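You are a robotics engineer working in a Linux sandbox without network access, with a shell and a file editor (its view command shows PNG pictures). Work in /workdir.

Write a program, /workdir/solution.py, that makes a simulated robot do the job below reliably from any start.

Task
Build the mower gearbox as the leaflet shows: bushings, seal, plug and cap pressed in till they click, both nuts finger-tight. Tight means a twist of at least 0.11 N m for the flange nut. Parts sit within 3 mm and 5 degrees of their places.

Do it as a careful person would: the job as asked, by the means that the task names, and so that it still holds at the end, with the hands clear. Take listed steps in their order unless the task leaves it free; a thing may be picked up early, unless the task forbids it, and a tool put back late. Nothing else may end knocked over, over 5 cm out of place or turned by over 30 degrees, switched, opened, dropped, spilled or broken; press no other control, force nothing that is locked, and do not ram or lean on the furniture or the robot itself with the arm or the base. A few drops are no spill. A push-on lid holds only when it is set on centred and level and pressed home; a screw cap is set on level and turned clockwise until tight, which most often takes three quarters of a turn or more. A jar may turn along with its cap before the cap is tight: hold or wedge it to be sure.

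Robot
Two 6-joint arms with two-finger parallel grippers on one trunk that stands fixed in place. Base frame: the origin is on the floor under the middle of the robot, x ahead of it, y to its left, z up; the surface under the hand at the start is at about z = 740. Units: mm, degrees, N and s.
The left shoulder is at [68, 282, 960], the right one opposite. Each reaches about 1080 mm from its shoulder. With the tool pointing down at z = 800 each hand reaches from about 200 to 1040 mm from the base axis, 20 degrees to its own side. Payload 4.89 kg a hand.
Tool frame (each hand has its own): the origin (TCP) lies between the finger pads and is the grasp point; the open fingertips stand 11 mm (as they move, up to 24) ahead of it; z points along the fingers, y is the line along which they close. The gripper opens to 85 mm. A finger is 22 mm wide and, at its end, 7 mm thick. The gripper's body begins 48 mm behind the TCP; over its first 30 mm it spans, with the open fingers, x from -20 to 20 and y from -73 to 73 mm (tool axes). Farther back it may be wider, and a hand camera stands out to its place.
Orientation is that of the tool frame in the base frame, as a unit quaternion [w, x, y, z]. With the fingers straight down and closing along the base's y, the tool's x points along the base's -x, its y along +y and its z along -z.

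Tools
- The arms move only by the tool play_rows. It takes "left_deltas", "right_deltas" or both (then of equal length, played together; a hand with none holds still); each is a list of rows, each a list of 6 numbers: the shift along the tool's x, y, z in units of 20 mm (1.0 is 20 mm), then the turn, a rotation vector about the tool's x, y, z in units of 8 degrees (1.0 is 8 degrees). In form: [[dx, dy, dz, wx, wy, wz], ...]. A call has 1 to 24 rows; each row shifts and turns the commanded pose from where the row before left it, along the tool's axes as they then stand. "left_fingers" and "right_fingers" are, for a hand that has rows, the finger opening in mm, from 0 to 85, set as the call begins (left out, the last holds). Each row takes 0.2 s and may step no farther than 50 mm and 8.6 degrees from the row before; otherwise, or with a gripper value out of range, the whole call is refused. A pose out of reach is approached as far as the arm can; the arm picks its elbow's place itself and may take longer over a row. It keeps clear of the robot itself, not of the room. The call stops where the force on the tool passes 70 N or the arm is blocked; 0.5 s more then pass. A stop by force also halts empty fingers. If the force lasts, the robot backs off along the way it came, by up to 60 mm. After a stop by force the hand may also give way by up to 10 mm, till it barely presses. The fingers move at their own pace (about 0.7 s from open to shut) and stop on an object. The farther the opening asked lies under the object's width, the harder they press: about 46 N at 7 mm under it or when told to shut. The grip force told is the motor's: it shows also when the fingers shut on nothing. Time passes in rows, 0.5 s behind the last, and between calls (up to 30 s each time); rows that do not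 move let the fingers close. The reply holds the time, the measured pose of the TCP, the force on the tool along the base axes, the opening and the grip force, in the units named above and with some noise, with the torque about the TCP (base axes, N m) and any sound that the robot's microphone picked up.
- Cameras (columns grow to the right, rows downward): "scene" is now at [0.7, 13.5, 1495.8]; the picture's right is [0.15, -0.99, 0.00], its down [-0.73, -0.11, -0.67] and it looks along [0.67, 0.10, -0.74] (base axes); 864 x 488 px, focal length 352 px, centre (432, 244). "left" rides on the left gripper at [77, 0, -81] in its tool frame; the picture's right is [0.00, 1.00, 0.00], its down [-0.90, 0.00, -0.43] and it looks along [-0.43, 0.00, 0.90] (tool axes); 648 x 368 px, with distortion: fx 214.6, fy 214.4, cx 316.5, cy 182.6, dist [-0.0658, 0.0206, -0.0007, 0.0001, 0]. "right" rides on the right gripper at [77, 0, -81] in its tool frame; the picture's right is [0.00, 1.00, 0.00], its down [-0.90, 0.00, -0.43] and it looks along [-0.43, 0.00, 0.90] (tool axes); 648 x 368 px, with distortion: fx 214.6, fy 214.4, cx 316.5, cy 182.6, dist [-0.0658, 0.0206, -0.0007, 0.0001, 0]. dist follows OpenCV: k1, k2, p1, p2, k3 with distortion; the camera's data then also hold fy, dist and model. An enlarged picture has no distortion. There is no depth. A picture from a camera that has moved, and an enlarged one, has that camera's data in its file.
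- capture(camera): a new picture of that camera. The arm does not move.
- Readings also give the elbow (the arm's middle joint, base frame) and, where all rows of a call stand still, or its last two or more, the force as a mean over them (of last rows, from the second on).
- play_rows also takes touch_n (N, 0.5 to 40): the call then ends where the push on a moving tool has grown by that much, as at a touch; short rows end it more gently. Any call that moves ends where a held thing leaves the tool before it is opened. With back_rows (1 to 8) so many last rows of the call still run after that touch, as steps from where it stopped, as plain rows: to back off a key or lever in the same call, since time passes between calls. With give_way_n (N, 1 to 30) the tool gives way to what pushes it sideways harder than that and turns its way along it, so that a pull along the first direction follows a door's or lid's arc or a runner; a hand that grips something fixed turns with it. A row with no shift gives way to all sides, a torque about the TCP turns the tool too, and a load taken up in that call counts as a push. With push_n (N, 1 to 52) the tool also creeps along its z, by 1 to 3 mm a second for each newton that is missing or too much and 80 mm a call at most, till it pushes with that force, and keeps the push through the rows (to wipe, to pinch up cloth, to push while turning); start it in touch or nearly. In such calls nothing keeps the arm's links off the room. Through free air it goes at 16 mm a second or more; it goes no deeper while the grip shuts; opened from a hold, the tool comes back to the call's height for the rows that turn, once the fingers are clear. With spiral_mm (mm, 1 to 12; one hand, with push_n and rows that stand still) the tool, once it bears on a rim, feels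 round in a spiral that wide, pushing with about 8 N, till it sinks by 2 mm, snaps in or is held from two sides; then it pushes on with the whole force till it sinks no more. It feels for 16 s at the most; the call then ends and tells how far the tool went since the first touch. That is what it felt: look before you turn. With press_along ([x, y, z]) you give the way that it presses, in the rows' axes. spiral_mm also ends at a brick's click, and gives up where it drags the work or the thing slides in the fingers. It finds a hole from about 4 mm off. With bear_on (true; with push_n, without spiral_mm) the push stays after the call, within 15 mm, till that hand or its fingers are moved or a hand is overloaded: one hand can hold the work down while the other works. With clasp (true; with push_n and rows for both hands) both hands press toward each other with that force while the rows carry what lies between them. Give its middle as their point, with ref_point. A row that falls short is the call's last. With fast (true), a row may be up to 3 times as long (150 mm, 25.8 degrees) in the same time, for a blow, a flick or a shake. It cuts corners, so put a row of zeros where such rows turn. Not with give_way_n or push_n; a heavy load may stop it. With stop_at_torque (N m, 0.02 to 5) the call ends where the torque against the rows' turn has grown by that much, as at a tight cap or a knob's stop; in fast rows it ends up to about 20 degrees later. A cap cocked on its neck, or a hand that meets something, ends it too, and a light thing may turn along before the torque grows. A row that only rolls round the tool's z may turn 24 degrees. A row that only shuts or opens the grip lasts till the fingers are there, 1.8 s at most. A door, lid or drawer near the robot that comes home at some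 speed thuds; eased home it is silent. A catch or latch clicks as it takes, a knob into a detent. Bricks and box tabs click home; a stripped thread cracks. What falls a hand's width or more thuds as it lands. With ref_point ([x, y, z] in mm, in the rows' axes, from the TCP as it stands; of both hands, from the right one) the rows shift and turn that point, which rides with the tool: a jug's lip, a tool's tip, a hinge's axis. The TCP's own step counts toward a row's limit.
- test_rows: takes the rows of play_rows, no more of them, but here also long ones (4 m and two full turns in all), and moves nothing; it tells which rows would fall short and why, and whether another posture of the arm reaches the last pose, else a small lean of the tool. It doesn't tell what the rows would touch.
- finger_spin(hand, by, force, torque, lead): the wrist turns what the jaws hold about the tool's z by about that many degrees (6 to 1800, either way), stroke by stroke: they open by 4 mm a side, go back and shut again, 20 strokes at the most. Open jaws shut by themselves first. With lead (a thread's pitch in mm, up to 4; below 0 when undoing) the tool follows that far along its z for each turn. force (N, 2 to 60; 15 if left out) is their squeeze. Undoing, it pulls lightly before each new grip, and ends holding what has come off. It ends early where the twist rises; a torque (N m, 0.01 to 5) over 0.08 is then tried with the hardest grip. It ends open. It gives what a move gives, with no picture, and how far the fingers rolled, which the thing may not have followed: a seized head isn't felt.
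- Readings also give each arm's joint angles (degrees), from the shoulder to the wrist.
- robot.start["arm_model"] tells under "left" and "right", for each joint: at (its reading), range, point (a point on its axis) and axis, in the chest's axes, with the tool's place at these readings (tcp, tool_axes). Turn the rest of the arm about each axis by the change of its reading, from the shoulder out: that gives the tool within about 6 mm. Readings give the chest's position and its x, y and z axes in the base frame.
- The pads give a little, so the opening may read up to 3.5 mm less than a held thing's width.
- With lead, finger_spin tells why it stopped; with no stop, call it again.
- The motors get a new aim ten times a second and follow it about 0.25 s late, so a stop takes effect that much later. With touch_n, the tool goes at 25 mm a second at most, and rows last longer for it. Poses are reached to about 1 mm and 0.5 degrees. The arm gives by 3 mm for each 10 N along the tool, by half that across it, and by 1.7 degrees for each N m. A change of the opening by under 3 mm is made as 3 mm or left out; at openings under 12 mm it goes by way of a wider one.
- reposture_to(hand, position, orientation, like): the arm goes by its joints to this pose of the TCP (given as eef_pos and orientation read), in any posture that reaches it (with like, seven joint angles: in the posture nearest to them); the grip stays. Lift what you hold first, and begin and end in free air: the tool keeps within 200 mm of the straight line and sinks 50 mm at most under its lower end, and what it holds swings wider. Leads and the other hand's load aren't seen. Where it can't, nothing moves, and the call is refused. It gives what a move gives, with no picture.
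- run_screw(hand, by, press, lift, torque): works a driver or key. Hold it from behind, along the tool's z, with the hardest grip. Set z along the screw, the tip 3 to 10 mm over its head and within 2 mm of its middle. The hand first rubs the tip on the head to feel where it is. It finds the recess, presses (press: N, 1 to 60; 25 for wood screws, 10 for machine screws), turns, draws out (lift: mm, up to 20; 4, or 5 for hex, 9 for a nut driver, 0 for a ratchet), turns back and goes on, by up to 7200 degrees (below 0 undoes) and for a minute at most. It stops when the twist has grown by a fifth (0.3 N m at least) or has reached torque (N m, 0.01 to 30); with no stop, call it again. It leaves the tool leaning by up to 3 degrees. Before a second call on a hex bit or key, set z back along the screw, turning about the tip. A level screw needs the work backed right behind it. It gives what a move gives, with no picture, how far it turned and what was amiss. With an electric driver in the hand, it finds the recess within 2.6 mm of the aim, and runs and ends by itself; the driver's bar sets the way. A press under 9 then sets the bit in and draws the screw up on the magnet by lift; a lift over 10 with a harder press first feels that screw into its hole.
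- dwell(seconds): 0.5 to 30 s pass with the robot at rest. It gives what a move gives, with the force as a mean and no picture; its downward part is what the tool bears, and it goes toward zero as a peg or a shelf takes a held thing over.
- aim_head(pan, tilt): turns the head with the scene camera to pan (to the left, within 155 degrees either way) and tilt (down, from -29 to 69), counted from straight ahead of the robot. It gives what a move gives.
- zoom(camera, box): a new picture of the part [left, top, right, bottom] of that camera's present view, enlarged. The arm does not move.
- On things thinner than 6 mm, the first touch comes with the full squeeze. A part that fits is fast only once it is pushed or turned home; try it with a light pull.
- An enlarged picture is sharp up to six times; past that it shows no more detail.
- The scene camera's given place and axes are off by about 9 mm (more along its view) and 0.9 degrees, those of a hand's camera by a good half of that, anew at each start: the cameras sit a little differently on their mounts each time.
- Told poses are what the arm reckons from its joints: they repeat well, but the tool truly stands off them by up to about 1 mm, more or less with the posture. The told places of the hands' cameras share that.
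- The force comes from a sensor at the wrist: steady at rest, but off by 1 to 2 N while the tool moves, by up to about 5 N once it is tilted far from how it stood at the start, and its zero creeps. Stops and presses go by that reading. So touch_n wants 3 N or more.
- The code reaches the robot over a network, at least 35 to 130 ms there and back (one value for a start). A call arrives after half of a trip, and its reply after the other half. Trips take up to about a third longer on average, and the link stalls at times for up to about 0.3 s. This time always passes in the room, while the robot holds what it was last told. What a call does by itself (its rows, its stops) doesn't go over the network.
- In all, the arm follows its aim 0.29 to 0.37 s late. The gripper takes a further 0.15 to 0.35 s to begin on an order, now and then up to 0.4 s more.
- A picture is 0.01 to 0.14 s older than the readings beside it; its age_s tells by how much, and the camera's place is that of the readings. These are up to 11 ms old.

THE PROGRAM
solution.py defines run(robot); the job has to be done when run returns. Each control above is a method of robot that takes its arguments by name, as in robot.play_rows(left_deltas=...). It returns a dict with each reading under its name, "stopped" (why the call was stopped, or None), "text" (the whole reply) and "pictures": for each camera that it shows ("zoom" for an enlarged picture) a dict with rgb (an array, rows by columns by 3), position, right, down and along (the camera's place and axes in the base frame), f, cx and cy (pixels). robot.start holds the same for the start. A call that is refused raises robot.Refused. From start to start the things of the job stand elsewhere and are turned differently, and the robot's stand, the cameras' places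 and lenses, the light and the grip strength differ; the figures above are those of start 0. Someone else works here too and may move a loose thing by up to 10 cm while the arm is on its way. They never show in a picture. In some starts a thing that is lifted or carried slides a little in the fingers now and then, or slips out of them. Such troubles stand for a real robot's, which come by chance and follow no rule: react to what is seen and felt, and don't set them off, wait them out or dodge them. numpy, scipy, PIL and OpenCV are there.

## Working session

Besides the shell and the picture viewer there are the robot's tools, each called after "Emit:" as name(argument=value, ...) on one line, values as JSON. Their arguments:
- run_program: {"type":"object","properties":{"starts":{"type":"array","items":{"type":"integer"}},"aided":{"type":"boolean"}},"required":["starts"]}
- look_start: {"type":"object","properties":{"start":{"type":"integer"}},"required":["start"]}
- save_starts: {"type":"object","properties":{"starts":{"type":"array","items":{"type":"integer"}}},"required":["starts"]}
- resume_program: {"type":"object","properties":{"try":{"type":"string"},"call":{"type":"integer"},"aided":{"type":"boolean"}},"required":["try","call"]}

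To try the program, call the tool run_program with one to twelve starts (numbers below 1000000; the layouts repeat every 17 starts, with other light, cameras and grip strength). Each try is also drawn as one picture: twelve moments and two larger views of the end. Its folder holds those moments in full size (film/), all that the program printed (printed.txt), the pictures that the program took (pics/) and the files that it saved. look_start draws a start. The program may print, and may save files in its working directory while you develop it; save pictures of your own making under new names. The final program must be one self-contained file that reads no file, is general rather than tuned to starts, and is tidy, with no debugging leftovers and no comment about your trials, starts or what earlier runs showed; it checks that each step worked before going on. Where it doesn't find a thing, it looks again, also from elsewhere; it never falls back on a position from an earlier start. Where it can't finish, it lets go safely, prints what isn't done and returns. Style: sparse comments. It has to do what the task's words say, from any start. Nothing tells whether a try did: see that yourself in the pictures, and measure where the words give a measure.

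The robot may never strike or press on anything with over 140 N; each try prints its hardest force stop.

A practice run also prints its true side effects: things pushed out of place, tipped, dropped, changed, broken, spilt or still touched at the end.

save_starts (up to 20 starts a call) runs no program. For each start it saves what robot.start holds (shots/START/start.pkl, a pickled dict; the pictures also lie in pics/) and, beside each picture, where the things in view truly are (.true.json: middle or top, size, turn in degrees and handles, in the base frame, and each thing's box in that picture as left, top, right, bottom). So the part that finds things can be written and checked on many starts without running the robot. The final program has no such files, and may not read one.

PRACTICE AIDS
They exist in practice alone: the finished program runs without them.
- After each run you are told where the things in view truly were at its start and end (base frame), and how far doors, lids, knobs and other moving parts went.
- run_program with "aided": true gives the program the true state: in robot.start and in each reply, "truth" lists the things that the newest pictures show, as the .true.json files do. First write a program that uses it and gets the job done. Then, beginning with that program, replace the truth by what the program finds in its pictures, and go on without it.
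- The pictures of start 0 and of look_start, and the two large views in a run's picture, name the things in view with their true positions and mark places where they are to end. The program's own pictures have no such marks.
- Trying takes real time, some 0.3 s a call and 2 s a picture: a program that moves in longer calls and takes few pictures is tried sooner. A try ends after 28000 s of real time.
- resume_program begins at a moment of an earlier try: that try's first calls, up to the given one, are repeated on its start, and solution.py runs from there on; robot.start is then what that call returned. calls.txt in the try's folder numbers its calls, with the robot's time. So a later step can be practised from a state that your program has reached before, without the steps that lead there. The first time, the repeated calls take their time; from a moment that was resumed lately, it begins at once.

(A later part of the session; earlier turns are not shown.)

```bash
cd /workdir; wc -l dev/src/*.py; cat dev/src/10_geometry.py dev/src/20_shapes.py
```

```text
    77 dev/src/10_geometry.py
   274 dev/src/20_shapes.py
   354 dev/src/30_vision.py
   204 dev/src/40_hand.py
   217 dev/src/50_bench.py
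   589 dev/src/60_worker.py
   304 dev/src/70_job.py
  2019 total
"""Builds the mower gearbox in the order of its leaflet.

Every part has an edge model that is found and fitted in the pictures of the hand cameras.
Poses are 4 x 4 matrices in mm; a part's origin is the middle of its foot, its z points up.
"""
from collections import namedtuple
from contextlib import suppress
from copy import copy
from itertools import product

import cv2
import numpy as np
from numpy.linalg import inv, norm
from scipy.optimize import least_squares
from scipy.spatial.transform import Rotation


class Trouble(Exception):
    """A step did not work out."""


# ---------------------------------------------------------------- poses

def move(x=0.0, y=0.0, z=0.0):
    T = np.eye(4)
    T[:3, 3] = x, y, z
    return T


def turn(x=0.0, y=0.0, z=0.0):
    T = np.eye(4)
    T[:3, :3] = Rotation.from_rotvec([x, y, z], degrees=True).as_matrix()
    return T


def above(T, height):
    return move(z=height) @ T


def screw(v):
    return move(*v[:3]) @ turn(*v[3:])


def gap(A, B):
    """Shift and turn that lead from A to B, in the axes of A."""
    D = inv(A) @ B
    return np.r_[D[:3, 3], Rotation.from_matrix(D[:3, :3]).as_rotvec(degrees=True)]


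def apply(T, points):
    return np.asarray(points, float) @ T[:3, :3].T + T[:3, 3]


def wrap(angle, period=360.0):
    return (angle + period / 2) % period - period / 2


def heading(T):
    q = Rotation.from_matrix(T[:3, :3]).as_quat()
    return wrap(2 * np.degrees(np.arctan2(q[2], q[3])))


def bearing(v):
    return np.degrees(np.arctan2(v[1], v[0]))


def lean(T):
    return np.degrees(np.arccos(np.clip(T[2, 2], -1, 1)))


DOWN = turn(y=180)


def tool(point, yaw, pitch=0.0):
    """Fingers down; at yaw 0 the camera is on the robot's side and a negative pitch points away from it."""
    return move(*point) @ turn(z=yaw) @ DOWN @ turn(y=pitch)


# ---------------------------------------------------------------- shapes

def ring(r, z, x=0.0, y=0.0):
    a = np.linspace(0, 2 * np.pi, int(np.clip(5 * r, 20, 72)), endpoint=False)
    return np.c_[x + r * np.cos(a), y + r * np.sin(a), 0 * a + z, -np.sin(a), np.cos(a), 0 * a]


def line(a, b, pitch=2.0):
    a, d = np.array(a, float), np.subtract(b, a)
    n = max(1, round(norm(d) / pitch))
    return np.c_[a + np.outer(np.arange(n) + 0.5, d / n), np.tile(d / norm(d), (n, 1))]


def outline(plan, z, pitch=1.3):
    return np.vstack([line([*a, z], [*b, z], pitch) for a, b in zip(plan, np.roll(plan, -1, 0))])


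def hexagon(flats):
    a = np.radians(np.arange(0, 360, 60))
    return np.c_[np.cos(a), np.sin(a)] * flats / np.sqrt(3)


def teeth(count, z):
    """Gear outline of module 2 with a tooth on the x axis."""
    flank = [(count - 2.6, 1.18 + count / 38), (count, 1.42), (count + 1.65, 0.6)]
    tooth = np.array([(r, -w) for r, w in flank] + flank[::-1])
    return outline(np.vstack([tooth @ turn(z=-k * 360 / count)[:2, :2] for k in range(count)]), z, 2.5)


def crests(count, z0, z1):
    """The edges along the tips of a gear's teeth."""
    tips = [apply(turn(z=k * 360 / count), (count + 1.65, y, 0))[:2] for k in range(count) for y in (-0.6, 0.6)]
    return np.vstack([line((*p, z0), (*p, z1), count / 10) for p in tips])


def rod(r, z0, z1, bore=0.0, x=0.0, y=0.0):
    return x, y, r, z0, z1, bore


def box(x0, x1, y0, y1, z0, z1):
    return min(x0, x1), min(y0, y1), z0, max(x0, x1), max(y0, y1), z1


def corners(b):
    return np.stack(np.meshgrid(*np.reshape(b, (2, 3)).T), -1).reshape(-1, 3)


class Shape:
    """Level edges, upright ribs, rods that show their sides, and fill and boxes that only hide and hinder.

    The edges under it, and those of its boxes, count only where all are asked for.
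    """

    def __init__(self, name, edges, rods=(), fill=(), boxes=(), period=0.0, ribs=(), under=()):
        self.name, self.period, self.ribs = name, period, ribs
        self.edges = np.vstack([np.zeros((0, 6)), *edges])
        self.rods = np.reshape(rods, (-1, 6)).astype(float)
        self.tubes = np.reshape([*rods, *fill], (-1, 6)).astype(float)
        self.boxes = np.reshape(boxes, (-1, 6)).astype(float)
        skin = [ring(r, z, x, y) for x, y, r, z0, z1, _ in self.tubes for z in np.linspace(z0, z1, 2 + int(z1 - z0) // 8)]
        for x0, y0, z0, x1, y1, z1 in self.boxes:
            plan = [(x0, y0), (x1, y0), (x1, y1), (x0, y1)]
            skin += [outline(plan, z, 3.0) for z in np.linspace(z0, z1, 2 + int(z1 - z0) // 8)[1:-1]]
            under = [*under, outline(plan, z0, 3.0), outline(plan, z1, 3.0), *(line((*p, z0), (*p, z1), 4.0) for p in plan)]
        self.all_edges = np.vstack([self.edges, *under])
        self.skin = np.vstack([self.all_edges, *skin])[:, :3]
        self.height = self.skin[:, 2].max()
        self.radius = norm(self.skin[:, :2], axis=1).max()
        self.size = max(self.height / 2, self.radius)

    def lines(self, eye, every):
        """The edges that may show from there."""
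        ribs = [] if every else list(self.ribs)
        for x, y, r, z0, z1, _ in self.rods:
            d = eye[:2] - (x, y)
            if norm(d) > 1.5 * r and z1 - z0 > 3:
                angles = np.arctan2(d[1], d[0]) + np.array([1, -1]) * np.arccos(r / norm(d))
                ribs += [(x + r * np.cos(a), y + r * np.sin(a), z0 + 0.5, z1 - 0.5, 1.2) for a in angles]
        sides = [line((x, y, z0), (x, y, z1), pitch * norm(eye - (x, y, z1)) / norm(eye[:2] - (x, y)))
                 for x, y, z0, z1, pitch in ribs]
        return np.vstack([self.all_edges if every else self.edges, *sides])

    def body(self):
        """Points that lie close together all over a round part."""
        rings = [ring(r, z) for _, _, r, z0, z1, _ in self.tubes for z in np.linspace(z0, z1, 2 + int(z1 - z0))]
        return np.vstack([self.all_edges, *rings])[:, :3]

    def tops(self):
        """Points on the upper faces of the boxes."""
        return np.vstack([np.zeros((0, 3))] + [np.mgrid[x0 + 2:x1:5, y0 + 2:y1:5, z:z + 1].reshape(3, -1).T
                                               for x0, y0, _, x1, y1, z in self.boxes])

    def solids(self):
        """The corner points of each convex piece."""
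        tubes = [np.vstack([ring(r, z0, x, y), ring(r, z1, x, y)])[:, :3] for x, y, r, z0, z1, _ in self.tubes]
        return tubes + [corners(b) for b in self.boxes]

    def hides(self, points, eye, margin):
        """Whether the solids, grown by the margin, lie between the points and the eye."""
        p, d = points[:, None], (eye - points)[:, None] + 1e-9
        near, far = (self.boxes[:, :3] - margin - p) / d, (self.boxes[:, 3:] + margin - p) / d
        depth = np.minimum(np.maximum(near, far).min(2), 1) - np.maximum(np.minimum(near, far).max(2), 0)
        off, flat = p[..., :2] - self.tubes[:, :2], (d[..., :2] ** 2).sum(2)
        middle = -(off * d[..., :2]).sum(2) / flat

        def half(r):
            return np.sqrt(np.maximum(middle ** 2 - ((off ** 2).sum(2) - np.maximum(r, 0) ** 2) / flat, 0))

        outer, inner = half(self.tubes[:, 2] + margin), half(self.tubes[:, 5] - margin * (self.tubes[:, 5] > 0))
        low, high = ((self.tubes[:, k] + s * margin - p[..., 2]) / d[..., 2] for k, s in ((3, -1), (4, 1)))
        a = np.maximum(np.maximum(np.minimum(low, high), middle - outer), 0)
        b = np.minimum(np.minimum(np.maximum(low, high), middle + outer), 1)
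        through = b - a - np.maximum(np.minimum(b, middle + inner) - np.maximum(a, middle - inner), 0)
        return (np.hstack([depth, through]) * norm(d, axis=2) > 0.2).any(1)


BORES = (-45.0, -7.0, 31.0)
STUDS = ((-78.0, 28.0), (78.0, -28.0))
DOWEL_HOLES = ((78.0, 28.0), (-78.0, -28.0))


def ear(x, y, z):
    s = np.sign(x)
    return [line((s * 87.5, y - 5, z), (s * 87.5, y + 5, z), 1.3),
            *(line((x - 5, y + k, z), (x + 5, y + k, z), 1.3) for k in (-10, 10))]


def case_shape():
    edges, boxes = [ring(8.9, 12, x) for x in BORES], [box(-63.85, 63.85, -32.85, 32.85, 0, 12)]
    for s in (1, -1):
        edges += [line((-60, s * 38, 24), (60, s * 38, 24), 3), line((s * 69, -14, 24), (s * 69, 14, 24)),
                  line((-58, s * 32.85, 24), (58, s * 32.85, 24), 3), line((s * 63.85, -28, 24), (s * 63.85, 28, 24))]
        boxes += [box(-69, 69, s * 32.85, s * 38, 0, 24), box(s * 63.85, s * 69, -38, 38, 0, 24)]
    for x, y in STUDS + DOWEL_HOLES:
        edges += [*ear(x, y, 24), ring(3, 71, x, y) if x * y < 0 else ring(6.05, 24, x, y)]
        boxes.append(box(x - 9.5, x + 9.5, y - 10, y + 10, 0, 24))
    return Shape("case", edges, [rod(3.75, 26, 54, 0, *p) for p in STUDS],
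                 [rod(4, 54, 70, 0, *p) for p in STUDS], boxes, 360)


def cover_shape():
    edges = [ring(r, z, x) for x in BORES for r, z in ((11.5, 45), (5.8, 45))]
    boxes = [box(-69, 69, -38, 38, 0, 33)]
    for s in (1, -1):
        edges += [line((-60, s * 38, 33), (60, s * 38, 33), 3), line((s * 69, -14, 33), (s * 69, 14, 33))]
    for x, y in STUDS + DOWEL_HOLES:
        top = 33 if x * y < 0 else 22
        edges += ear(x, y, top) + [ring(4.45, 33, x, y)] * (top == 33)
        boxes.append(box(x - 9.5, x + 9.5, y - 10, y + 10, 0, top))
    return Shape("cover", edges, [rod(12.4, 33, 44.1, 5.3, x) for x in BORES], (), boxes, 360)


CASE, COVER = case_shape(), cover_shape()
RACK_HOLES = ((25, 0), (25, 60), (25, -58), (-28, 60), (-28, 5))
RACK = Shape("rack", [outline([(50, 90), (-50, 90), (-50, -90), (50, -90)], 18, 4), *(ring(5.9, 18, *p) for p in RACK_HOLES)],
             boxes=[box(-50, 50, -90, 90, 0, 18)], period=360)
BUSHING = Shape("bushing", [ring(10.8, 11.5), ring(11, 7.7), ring(6.25, 11.7), ring(5.25, 10.6)],
                [rod(11, 7.7, 11.3, 5.25), rod(7.6, 1, 7.7, 5.25)], under=[ring(7.6, 0.9), ring(5.4, 0), ring(7.6, 7.7)])
INPUT = Shape("input shaft",
              [teeth(12, 23.2), ring(7.5, 46.2), ring(5, 65.5), outline(hexagon(7.95), 80.3), ring(3, 90.4), ring(2.1, 91.3)],
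              [rod(7.5, 23.2, 46.2), rod(5, 46.8, 65.5), rod(3, 81.5, 90.4), rod(5, 1.2, 12.5)],
              [rod(12, 13, 23.2), rod(4.1, 65.5, 80.3)], period=60, ribs=[(*p, 67, 78.5, 0.4) for p in hexagon(8)],
              under=[teeth(12, 13), crests(12, 13, 23), ring(3.8, 0), ring(5, 1.2)])
IDLER = Shape("idler shaft", [ring(3.8, 55), ring(4.95, 53.75), ring(4.95, 1.25)], [rod(4.95, 1.25, 53.75)],
              under=[ring(3.8, 0)])
CLUSTER = Shape("cluster gear", [teeth(26, 10), teeth(12, 32), ring(5.9, 32)],
                fill=[rod(26, 0, 10, 5.3), rod(12.5, 10, 32, 5.9)], period=180,
                under=[teeth(26, 0), crests(26, 0, 10), ring(5.9, 0)])
OUTPUT = Shape("output gear", [teeth(26, 34.9), ring(9.4, 46), ring(8.6, 46.8), ring(4.96, 86.2), ring(3.6, 87.7)],
               [rod(9.4, 34.9, 46), rod(4.96, 46.8, 86.2), rod(5, 1.2, 12.5)],
               [rod(26, 25, 34.9), rod(9.4, 12.5, 25)], period=360 / 26,
               under=[teeth(26, 25), crests(26, 25, 35), ring(9.4, 13), ring(3.8, 0), ring(5, 1.2)])
DOWEL = Shape("dowel pin", [ring(3.7, 21.2), ring(5, 19.8), ring(5, 1.3)], [rod(5, 1.3, 19.8)], under=[ring(3.7, 0)])
NUT = Shape("flange nut", [outline(hexagon(13.7), 11.9), ring(4.5, 12), ring(8.8, 1.6), ring(8.8, 0.3)],
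            fill=[rod(6.9, 1.8, 12, 4.4), rod(8.75, 0, 1.8, 4.4)], period=60,
            under=[ring(4.5, 0), *(line((*p, 2.2), (*p, 11.4), 1) for p in hexagon(13.9))])
PLUG = Shape("vent plug", [ring(6.5, 17.8), ring(8, 16.3), ring(8, 8)], [rod(8, 8, 16.3), rod(5.1, 1, 8)],
             under=[ring(4.1, 0), ring(5.1, 1)])
SEAL = Shape("oil seal", [ring(11.4, 8), ring(12.1, 7.1), ring(12.1, 0.6), ring(6.3, 8), ring(5.3, 7)],
             [rod(12.1, 0.6, 7.1, 5.3)], under=[ring(11.4, 0), ring(6.3, 0)])
PULLEY = Shape("pulley", [ring(23.9, 15), ring(23.9, 1), outline(hexagon(10.6), 15), outline(hexagon(8.5), 13.8)],
               fill=[rod(23.9, 13.5, 15, 6), rod(23.9, 0, 1.5, 4.3), rod(16, 1.5, 13.5, 4.9)], period=60,
               under=[ring(23.9, 13.5), ring(23.9, 0)])
CAP = Shape("push cap", [ring(7, 12.3), ring(9, 10.3), ring(9, 0.3)], [rod(9, 0.3, 10.3, 3.1)], [rod(7, 10.3, 12.3)],
            under=[ring(4.2, 0), ring(3.1, 1.1)])

# Count; a ring on a top face (radius, height); that face's tint (red, yellow, lightness).
KIT = {
    BUSHING: (3, 8.6, 11.7, (0.38, 0.62, -0.3)),
    INPUT: (1, 8.8, 23.2, (0.03, 0.03, -0.2)),
    IDLER: (1, 2, 55, (0.04, 0.0, -0.85)),
    CLUSTER: (1, 19, 10, (0.2, 0.75, -0.1)),
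    OUTPUT: (1, 17, 34.9, (0.02, 0.0, -0.45)),
    DOWEL: (2, 2, 21.2, (0.08, 0.07, 0.05)),
    NUT: (2, 5.6, 12, (0.22, 0.68, -0.1)),
    PLUG: (1, 4, 17.8, (0.02, 0.05, 0.35)),
    SEAL: (1, 8.8, 8, (0.74, 0.22, -0.5)),
    PULLEY: (1, 16, 15, (0.02, 0.0, -0.7)),
    CAP: (1, 4.5, 12.3, (-0.38, -0.45, -0.4)),
}
# The leans at which a part can come to rest, and the parts that are alike at both ends.
RESTS = {
    BUSHING: (67, 180), INPUT: (99,), IDLER: (90,), CLUSTER: (123, 180), OUTPUT: (47, 113), DOWEL: (90,),
    NUT: (101, 180), PLUG: (68, 90, 180), SEAL: (90,), PULLEY: (90,), CAP: (90, 180),
}
REVERSIBLE = (IDLER, DOWEL, SEAL, PULLEY)


def resting(shape, tilt):
    """The pose at this lean with the middle over the origin, on a flat or on two teeth."""
    spin = {NUT: 30, INPUT: 15, CLUSTER: 180 / 26, OUTPUT: 180 / 26}.get(shape, 0)
    T = turn(y=tilt) @ turn(z=spin) @ move(z=-shape.height / 2)
    return above(T, -apply(T, shape.skin)[:, 2].min())


def fingertip(opening):
    """How far the fingertips stand ahead of the TCP."""
    return np.interp(opening, [0, 12, 20, 30, 40, 55, 70, 85], [23.4, 24, 24, 23.4, 22.6, 20.2, 16.2, 11])


def gripper_boxes(opening):
    y, tip = opening / 2, fingertip(opening)
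    boxes = [box(-21, 21, -75, 75, -100, -48), box(-56, 40, -40, 40, -240, -80), box(40, 101, -17, 17, -125, -80)]
    for s in (1, -1):
        boxes += [box(-11, 11, s * y, s * (y + 7.5), tip - 38, tip),
                  box(-11, 11, s * y, s * (y + 14), tip - 42, tip - 6),
                  box(-20, 20, s * min(y + 5, 24), s * (y + 33), -48, tip - 39),
                  box(-20, 20, s * min(y + 5, 14), s * min(y + 44, 75), -48, min(tip - 52, -34))]
    return np.array(boxes)


def clearance(T, opening, cloud):
    """The least distance between the gripper at this pose and a cloud of points, 30 mm at the most."""
    points = apply(inv(T), cloud)
    points = points[(np.abs(points[:, :2]) < 130).all(1) & (points[:, 2] < 54)][:, None]
    boxes = gripper_boxes(opening)
    out = np.maximum(boxes[:, :3] - points, points - boxes[:, 3:])
    return float((norm(np.maximum(out, 0), axis=2) + np.minimum(out.max(2), 0)).min(initial=30.0))


class Thing:
    def __init__(self, shape, T):
        self.shape, self.T, self.examined = shape, T, False

    @property
    def place(self):
        return self.T[:3, 3]

    @property
    def middle(self):
        return apply(self.T, [0, 0, self.shape.height / 2])

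    @property
    def fallen(self):
        return lean(self.T) > 20

    def skin(self):
        return apply(self.T, self.shape.skin)

    def hides(self, points, eye, margin):
        back = inv(self.T)
        return self.shape.hides(apply(back, points), apply(back, eye), margin)

    def edges(self, eye, others=(), every=False):
        """Points and directions of the edges that the eye sees."""
        local = self.shape.lines(apply(inv(self.T), eye), every or self.fallen)
        points, along = apply(self.T, local[:, :3]), local[:, 3:] @ self.T[:3, :3].T
        seen = ~self.hides(points, eye, -0.15)
        for other in others:
            if other is not self and seen.any():
                seen[seen] = ~other.hides(points[seen], eye, 0.6)
        return points[seen], along[seen]
```

```bash
cd /workdir; cat dev/src/30_vision.py
```

```text
# ---------------------------------------------------------------- vision

BENCH = 740.0
CAMERA_SLACK = (4, 4, 8, 0.6, 0.6, 0.6)


def edge_field(image, faint):
    """Edge direction as a doubled angle; its length nears 1 on edges that are stronger than faint."""
    gx, gy = (cv2.Sobel(image, cv2.CV_32F, k, 1 - k, scale=1 / 8) for k in (1, 0))
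    xx, yy, xy = (cv2.transform(a * b, np.ones((1, 3))) for a, b in ((gx, gx), (gy, gy), (gx, gy)))
    return cv2.divide(cv2.merge([xx - yy, 2 * xy]), cv2.merge([xx + yy + faint ** 2] * 2))


def doubled(normals):
    return np.stack([normals[..., 0] ** 2 - normals[..., 1] ** 2, 2 * normals[..., 0] * normals[..., 1]], -1)


def sample(image, uv):
    grid = np.float32(uv).reshape(-1, uv.shape[-2], 2)
    out = cv2.remap(image, grid, None, cv2.INTER_LINEAR, borderMode=cv2.BORDER_REPLICATE)
    return out.reshape(*uv.shape[:-1], -1)


def told_pose(picture):
    T = move(*picture["position"])
    T[:3, :3] = Rotation.from_matrix(np.c_[picture["right"], picture["down"], picture["along"]]).as_matrix()
    return T


class Camera:
    """What has been learnt about a camera: its pose in its told pose, and the tints of grey and of the bench."""

    def __init__(self):
        self.reset()

    def reset(self):
        self.fix, self.grey, self.wood, self.bench = np.eye(4), np.zeros(2), np.zeros(2), BENCH


class View:
    """An enlarged picture; blockers are the things that rode in front of the camera."""

    def __init__(self, picture, camera, blockers=()):
        self.rgb, self.told, self.camera, self.blockers = picture["rgb"], told_pose(picture), camera, list(blockers)
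        self.K = np.array([[picture["f"], 0, picture["cx"]], [0, picture["f"], picture["cy"]], [0, 0, 1]])
        self.image = cv2.GaussianBlur(np.log(np.float32(self.rgb) + 12), (0, 0), 0.9)
        self.field, self.heeded = edge_field(self.image, 0.02), np.ones(self.rgb.shape[:2], "u1")
        self.light = np.median(self.image[::8, ::8, 1])

    @property
    def T(self):
        return self.told @ self.camera.fix

    @property
    def eye(self):
        return self.T[:3, 3]

    def project(self, points):
        q = apply(inv(self.T), points) @ self.K.T
        return q[..., :2] / np.maximum(q[..., 2:], 1.0)

    def shows(self, uv):
        return ((uv > 3) & (uv < np.array(self.rgb.shape[1::-1]) - 4)).all(-1)

    def uncovered(self, things=()):
        """A mask of the picture without the blockers and these things."""
        mask = np.ones(self.rgb.shape[:2], "u1")
        for thing in [*self.blockers, *things]:
            for solid in thing.shape.solids():
                q = apply(inv(self.T) @ thing.T, solid) @ self.K.T
                if q[:, 2].min() > 5:
                    cv2.fillConvexPoly(mask, cv2.convexHull(np.int32(q[:, :2] / q[:, 2:])), 0)
        return cv2.erode(mask, np.ones((5, 5)))

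    def trace(self, thing, others=(), every=False):
        """The visible edge points, their pixels and their normals in the picture."""
        points, along = thing.edges(self.eye, [*self.blockers, *others], every)
        uv = self.project(points)
        t = self.project(points + 0.1 * along) - uv
        normals = np.c_[t[:, 1], -t[:, 0]] / (norm(t, axis=1)[:, None] + 1e-9)
        keep = self.shows(uv)
        return points[keep], uv[keep], normals[keep]

    def support(self, thing, others=()):
        """From 0 where the picture has nothing to do with the thing to 1 where it shows all its edges."""
        _, uv, normals = self.trace(thing, others)
        if len(uv) < 12:
            return 0.0
        heeded = sample(self.heeded, uv)
        return float((sample(self.field, uv) * doubled(normals) * heeded).sum() / max(heeded.sum(), 0.7 * len(uv)))

    def without(self, things, wholly):
        """The same view, heedless of the edges of these things; some of them are left out wholly."""
        view = copy(self)
        view.heeded = self.uncovered(wholly)
        for thing in (thing for thing in things if thing not in wholly):
            for point, uv, normal in zip(*self.trace(thing, things, True)):
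                scale = self.K[0, 0] / norm(point - self.eye)
                ends = np.int32(uv + 0.5 + np.outer((2, -2), normal[::-1] * (scale, -scale)))
                cv2.line(view.heeded, *ends.tolist(), 0, int(2.5 * scale + 2))
        return view

    def seek(self, uv, normals, span):
        """Distance along each normal to the likeliest edge, and that edge's strength."""
        t = np.arange(-span - 1, span + 1.01, 0.5)
        spots, beside = uv[:, None] + t[:, None] * normals[:, None], normals[:, None, ::-1] * (1, -1)
        profile = sum(sample(self.image, spots + k * beside) for k in (-1.5, 0, 1.5)) / 3
        slope, t = norm(profile[:, 2:] - profile[:, :-2], axis=2), t[2:-2]
        a, b, c = slope[:, :-2], slope[:, 1:-1], slope[:, 2:]
        merit = ((b >= a) & (b >= c)) * np.minimum(b, 0.06) * np.exp(-(t / span) ** 2)
        k = np.arange(len(uv)), merit.argmax(1)
        shift = t[k[1]] + 0.25 * (a[k] - c[k]) / np.minimum(a[k] - 2 * b[k] + c[k], -1e-6)
        return shift, b[k] * (merit[k] > 0)

    def tint(self, points):
        """Redness, yellowness and lightness at these points, counted from the castings' grey."""
        r, g, b = np.moveaxis(sample(self.image, self.project(points)), -1, 0)
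        return np.stack([r - g - self.camera.grey[0], g - b - self.camera.grey[1], g - self.light], -1)


def fit(thing, views, slack, spans=(1.0, 0.6, 0.4, 0.3), others=(), frame=np.eye(4), with_camera=False):
    """Moves the thing onto its edges and returns its support.

    slack: how far it may be off (mm and degrees) in the frame, which is given in its own axes;
    spans: the search distances in mm. With with_camera the camera's correction is fitted too.
    """
    start, fix = thing.T @ frame, views[0].camera.fix
    weight = 1 / np.r_[slack, CAMERA_SLACK if with_camera else []]
    for span in spans:
        rows, shifts, trust, scales = [], [], [], []
        for view in views:
            points, uv, normals = view.trace(thing, others)
            if len(uv) < 8:
                continue
            T = view.T
            q = apply(inv(T), points)
            scale = view.K[0, 0] / q[:, 2]
            reach = max(span * np.median(scale), 2.0)
            shift, strength = view.seek(uv, normals, reach)
            pull = np.c_[normals, -(normals * q[:, :2]).sum(1) / q[:, 2]] * scale[:, None] @ T[:3, :3].T
            rows.append(np.hstack([
                sign * np.c_[pull @ F[:3, :3], np.radians(np.cross(points - F[:3, 3], pull)) @ F[:3, :3]]
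                for sign, F in [(1, thing.T @ frame), (-1, T)][:1 + with_camera]]))
            shifts.append(shift)
            trust.append(np.minimum(strength / 0.04, 1) ** 2 * (strength > 0.008))
            scales.append(np.full(len(uv), max(reach / 4, 0.5)))
        if not rows:
            return 0.0
        A, b, trust, scales = np.vstack(rows), *map(np.concatenate, (shifts, trust, scales))
        drift = np.r_[gap(start, thing.T @ frame), gap(np.eye(4), fix) if with_camera else []]
        step = np.zeros(len(weight))
        for ease in (3, 1.5, 1, 1):
            w = 0.3 * trust / (1 + ((b - A @ step) / (ease * scales)) ** 2)
            step = np.linalg.solve(A.T * w @ A + np.diag(weight ** 2), A.T * w @ b - weight ** 2 * drift)
        thing.T = thing.T @ frame @ screw(step[:6]) @ inv(frame)
        if with_camera:
            fix[:] = fix @ screw(step[6:])
    return float(np.mean([view.support(thing, others) for view in views]))


def fit_best(thing, view, groups, slack, spans, others=(), frame=np.eye(4)):
    """Fits the thing from the likeliest pose of each group and keeps the best fit; returns its support."""
    tries = [max((Thing(thing.shape, T) for T in poses), key=lambda t: view.support(t, others)) for poses in groups]
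    supports = [fit(t, [view], slack, spans, others, frame) for t in tries]
    thing.T = tries[int(np.argmax(supports))].T
    return max(supports)


def phases(thing):
    """Groups of poses that turn a toothed or six-sided thing about its axis."""
    period = thing.shape.period % 360
    angles = np.arange(-period / 2, period / 2, 40 / thing.shape.radius) if period else [0]
    return [[thing.T @ turn(z=a) for a in part] for part in np.array_split(angles, 4 if period else 1)]


class TopView:
    """The edges of some views, laid on level planes of a patch of the bench; res is in mm a pixel."""

    def __init__(self, views, low, high, res, bench):
        self.low, self.res, self.bench = np.array(low, float), res, bench
        self.size = tuple(int(n) for n in np.subtract(high, low) / res)
        self.sheets, self.levels = [self.flatten(view) for view in views], {}
        self.grid = tuple(cv2.getOptimalDFTSize(n + int(40 / res)) for n in self.size[::-1])

    def flatten(self, view):
        h, w = view.rgb.shape[:2]
        eye, T = view.eye, view.T
        rays = np.array([[0, 0, 1], [w, 0, 1], [0, h, 1], [w, h, 1]]) @ (T[:3, :3] @ inv(view.K)).T
        spread = eye[:2] + rays[:, :2] * (eye[2] - self.bench) / np.maximum(-rays[:, 2:], 0.3)
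        low = np.maximum(spread.min(0), self.low - 80)
        size = np.maximum((np.minimum(spread.max(0), self.low + np.array(self.size) * self.res + 80) - low) / self.res, 8)
        size = int(size[0]), int(size[1])
        H = view.K @ inv(T)[:3] @ np.array([[self.res, 0, low[0]], [0, self.res, low[1]], [0, 0, self.bench], [0, 0, 1]])
        shrink = self.res * view.K[0, 0] / (eye[2] - self.bench)
        image = cv2.GaussianBlur(view.image, (0, 0), 0.5 * shrink) if shrink > 1.3 else view.image
        image = cv2.warpPerspective(image, H, size, flags=cv2.INTER_LINEAR | cv2.WARP_INVERSE_MAP,
                                    borderMode=cv2.BORDER_REPLICATE)
        valid, heeded = (cv2.warpPerspective(mask, H, size, flags=cv2.INTER_NEAREST | cv2.WARP_INVERSE_MAP)
                         for mask in (view.uncovered(), view.heeded))
        valid = np.float32(cv2.erode(valid, np.ones((5, 5))))
        field = edge_field(image, 0.035)
        field -= cv2.blur(field, (13, 13)) * 0.7
        return np.dstack([field * (valid * heeded)[..., None], valid]), low, eye

    def level(self, z):
        """The spectrum of the edges at this height over the bench."""
        if z not in self.levels:
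            total = 0
            for sheet, low, eye in self.sheets:
                k = (eye[2] - self.bench) / (eye[2] - self.bench - z)
                M = np.c_[k * np.eye(2), (eye[:2] + k * (self.low - eye[:2]) - low) / self.res]
                total = total + cv2.warpAffine(sheet, M, self.size, flags=cv2.INTER_LINEAR | cv2.WARP_INVERSE_MAP)
            field = np.zeros((*self.grid, 2), "f4")
            field[:self.size[1], :self.size[0]] = total[..., :2] / np.maximum(total[..., 2:], 1)
            self.levels[z] = cv2.dft(field)
        return self.levels[z]

    def heat(self, points, along):
        """How well these edges, given about a point of the bench, match at each place."""
        flat = norm(along[:, :2], axis=1) > 0.7
        points, along = points[flat], along[flat, :2] / norm(along[flat, :2], axis=1)[:, None]
        total, left = np.zeros((*self.grid, 2), "f4"), np.ones(len(points), bool)
        while left.any():
            layer = left & (points[:, 2] > points[left, 2].max() - 3 * self.res)
            left &= ~layer
            if layer.sum() < 0.08 * len(points):
                continue
            xy, votes = points[layer, :2] / self.res, -doubled(along[layer])
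            kernel, cell, part = np.zeros_like(total), np.int32(np.floor(xy)), xy % 1
            for i, j in np.ndindex(2, 2):
                share = np.abs(1 - i - part[:, 0]) * np.abs(1 - j - part[:, 1])
                np.add.at(kernel, (cell[:, 1] + j, cell[:, 0] + i), votes * share[:, None])
            level = self.level(round(points[layer, 2].mean() / self.res) * self.res)
            total += cv2.mulSpectrums(level, cv2.dft(kernel), 0, conjB=True)
        return cv2.idft(total, flags=cv2.DFT_SCALE)[:self.size[1], :self.size[0], 0] / max(len(points), 1)

    def find(self, shape, stances, count=1, eye=(0, 0, 2000)):
        """The best matches as (score, thing); a stance is a pose about a point of the bench."""
        self.levels.clear()
        best, which = np.full(self.size[::-1], -1, "f4"), np.zeros(self.size[::-1], int)
        for k, stance in enumerate(stances):
            heat = self.heat(*Thing(shape, stance).edges(np.array(eye, float)))
            which[heat > best] = k
            best = np.maximum(best, heat)
        found = []
        for _ in range(count):
            j, i = np.unravel_index(best.argmax(), best.shape)
            spot = move(*(self.low + self.res * np.array([i, j])), self.bench)
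            found.append((float(best[j, i]), Thing(shape, spot @ stances[which[j, i]])))
            cv2.circle(best, (int(i), int(j)), int(min(shape.radius + 4, 40) / self.res), -1, -1)
        return found


STANDING = (2, 2, 0.2, 0.005, 0.005, 3)
LYING = (2, 2, 0.3, 0.005, 0.005, 8)
LEANING = (3, 3, 4, 8, 8, 8)


def spot(thing, view, reach, others=(), slack=STANDING, swing=180):
    """Finds a thing that stands up to reach mm and swing degrees off where it was thought to be."""
    shape, place = thing.shape, thing.place
    res, half = np.clip(shape.radius / 50, 0.3, 1.4), shape.radius + reach
    swing = min(swing, shape.period / 2, 15 if shape is CLUSTER else 180)
    step = np.degrees(2.2 * res / shape.radius)
    stances = [move(*-place) @ thing.T @ turn(z=a) for a in np.arange(-swing, swing + 0.01, step)]
    top = TopView([view], place[:2] - half, place[:2] + half, res, place[2])
    thing.T = top.find(shape, stances, 1, view.eye - place)[0][1].T
    spans = res * np.array([2.5, 2, 1.2, 0.8, 0.6])
    fit(thing, [view], slack, spans[:3], others)
    return fit_best(thing, view, phases(thing), slack, spans, others)


def stances(shape, z=0.0, tilt=0, res=1.0):
    """Poses about a point of the bench that differ by a little more than the pixels tell apart."""
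    if tilt % 180:
        period, count = 180 if shape in REVERSIBLE else 360, max(24, int(3 * shape.size / res))
    else:
        period = {INPUT: 30, CLUSTER: 360 / 26}.get(shape, shape.period)
        count = 90 if period == 360 else 4 if period else 1
    T = resting(shape, tilt) if tilt else np.eye(4)
    return [move(z=z) @ turn(z=a) @ T for a in np.linspace(0, period, count, endpoint=False)]


def fit_level(thing, views, slack, spans, others=()):
    """Fits a thing however it lies; the slack is along and about the base's axes."""
    return fit(thing, views, slack, spans, others, inv(thing.T) @ move(*thing.middle))


def make_out_lie(shape, views, place, heights, tilts=None):
    """How a part stands, lies or leans near a place, as (support, thing)."""
    res, half = np.clip(shape.size / 25, 0.5, 1.2), shape.size + 18
    spans, found = res * np.array([5, 4, 3, 2, 1.2, 0.8]), []
    for view, z in product(views, heights):
        top = TopView([view], place[:2] - half, place[:2] + half, res, view.camera.bench + z)
        for tilt in tilts or (0, *RESTS[shape]):
            for group in np.array_split(stances(shape, 0, tilt, res), 6 if tilt % 180 else 1):
                thing = top.find(shape, group, 1, view.eye - (*place[:2], top.bench))[0][1]
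                slack = LEANING if tilts else LYING
                fit_level(thing, [view], LYING, spans[2:4])
                found.append((fit_level(thing, views, slack, spans[1:]) - 0.05 * bool(z) - 0.05 * bool(tilts), thing))
    for _, thing in sorted(found, key=lambda hit: -hit[0])[:4]:
        free = Thing(shape, thing.T)
        found.append((fit_level(free, views, LEANING, spans) - 0.08, free))
    return max(found, key=lambda hit: hit[0])


def fit_ends(thing, view, slack=STANDING):
    """Decides which way round a bare casting or the rack stands."""
    return fit_best(thing, view, [[thing.T], [thing.T @ turn(z=180)]], slack, (2, 1.5, 1, 0.8))


def calibrate(thing, views):
    """Corrects the camera's place on its hand from views of the case or cover; returns the support."""
    fix, marks = views[0].camera.fix, [(x, y, 28) for x in (-60, 60) for y in (-30, 30)]
    seen, start = [], thing.T
    for view in views:
        own = Thing(thing.shape, start)
        spot(own, view, 25, slack=(3, 3, 5, 0.3, 0.3, 3), swing=5)
        seen.append(view.project(apply(own.T, marks)))

    def misfit(x):
        fix[:], thing.T = screw(x[:6]), start @ move(*x[6:9]) @ turn(z=x[9])
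        pixels = [view.project(apply(thing.T, marks)) for view in views]
        return np.r_[np.ravel(np.subtract(pixels, seen)), x[:6] / CAMERA_SLACK]

    misfit(least_squares(misfit, np.zeros(10), loss="soft_l1").x)
    fit_ends(thing, views[2], (1, 1, 1, 0.005, 0.005, 1))
    support = fit(thing, views, (3, 3, 3, 0.005, 0.005, 2), (1.5, 1.2, 1, 0.8, 0.6), with_camera=True)
    face = apply(thing.T, [(x, y, 12 if thing.shape is CASE else 33) for x in range(-50, 51, 10) for y in (-17, 17)])
    camera = views[0].camera
    camera.grey = camera.grey + np.median(np.vstack([view.tint(face) for view in views]), axis=0)[:2]
    camera.bench = thing.place[2]
    return support


def off_colour(thing, views):
    """How much the thing's top differs from the colour of its kind; under 1 is usual."""
    _, r, z, tint = KIT[thing.shape]
    seen = [np.median(view.tint(apply(thing.T, ring(r, z - 2 * thing.fallen)[:, :3])), axis=0) for view in views]
    return np.mean(norm(np.subtract(seen, tint) / (0.2, 0.25, 0.7), axis=1))


def bare(views, points, things=()):
    """Which points of the bench show bare wood in at least one view, and which are seen past the things."""
    wood, seen = np.zeros(points.shape[:-1], bool), np.zeros(points.shape[:-1], bool)
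    for view in views:
        uv = view.project(points)
        inside = view.shows(uv) & (sample(view.uncovered(things), uv)[..., 0] > 0)
        tint, (a, b) = view.tint(points), view.camera.wood
        along, across = tint @ (a, b, 0) / (a * a + b * b), tint @ (b, -a, 0) / np.hypot(a, b)
        wood |= inside & (along > 0.55) & (along < 1.9) & (np.abs(across) < 0.065) & (np.abs(tint[..., 2]) < 0.85)
        seen |= inside
    return wood, seen
```

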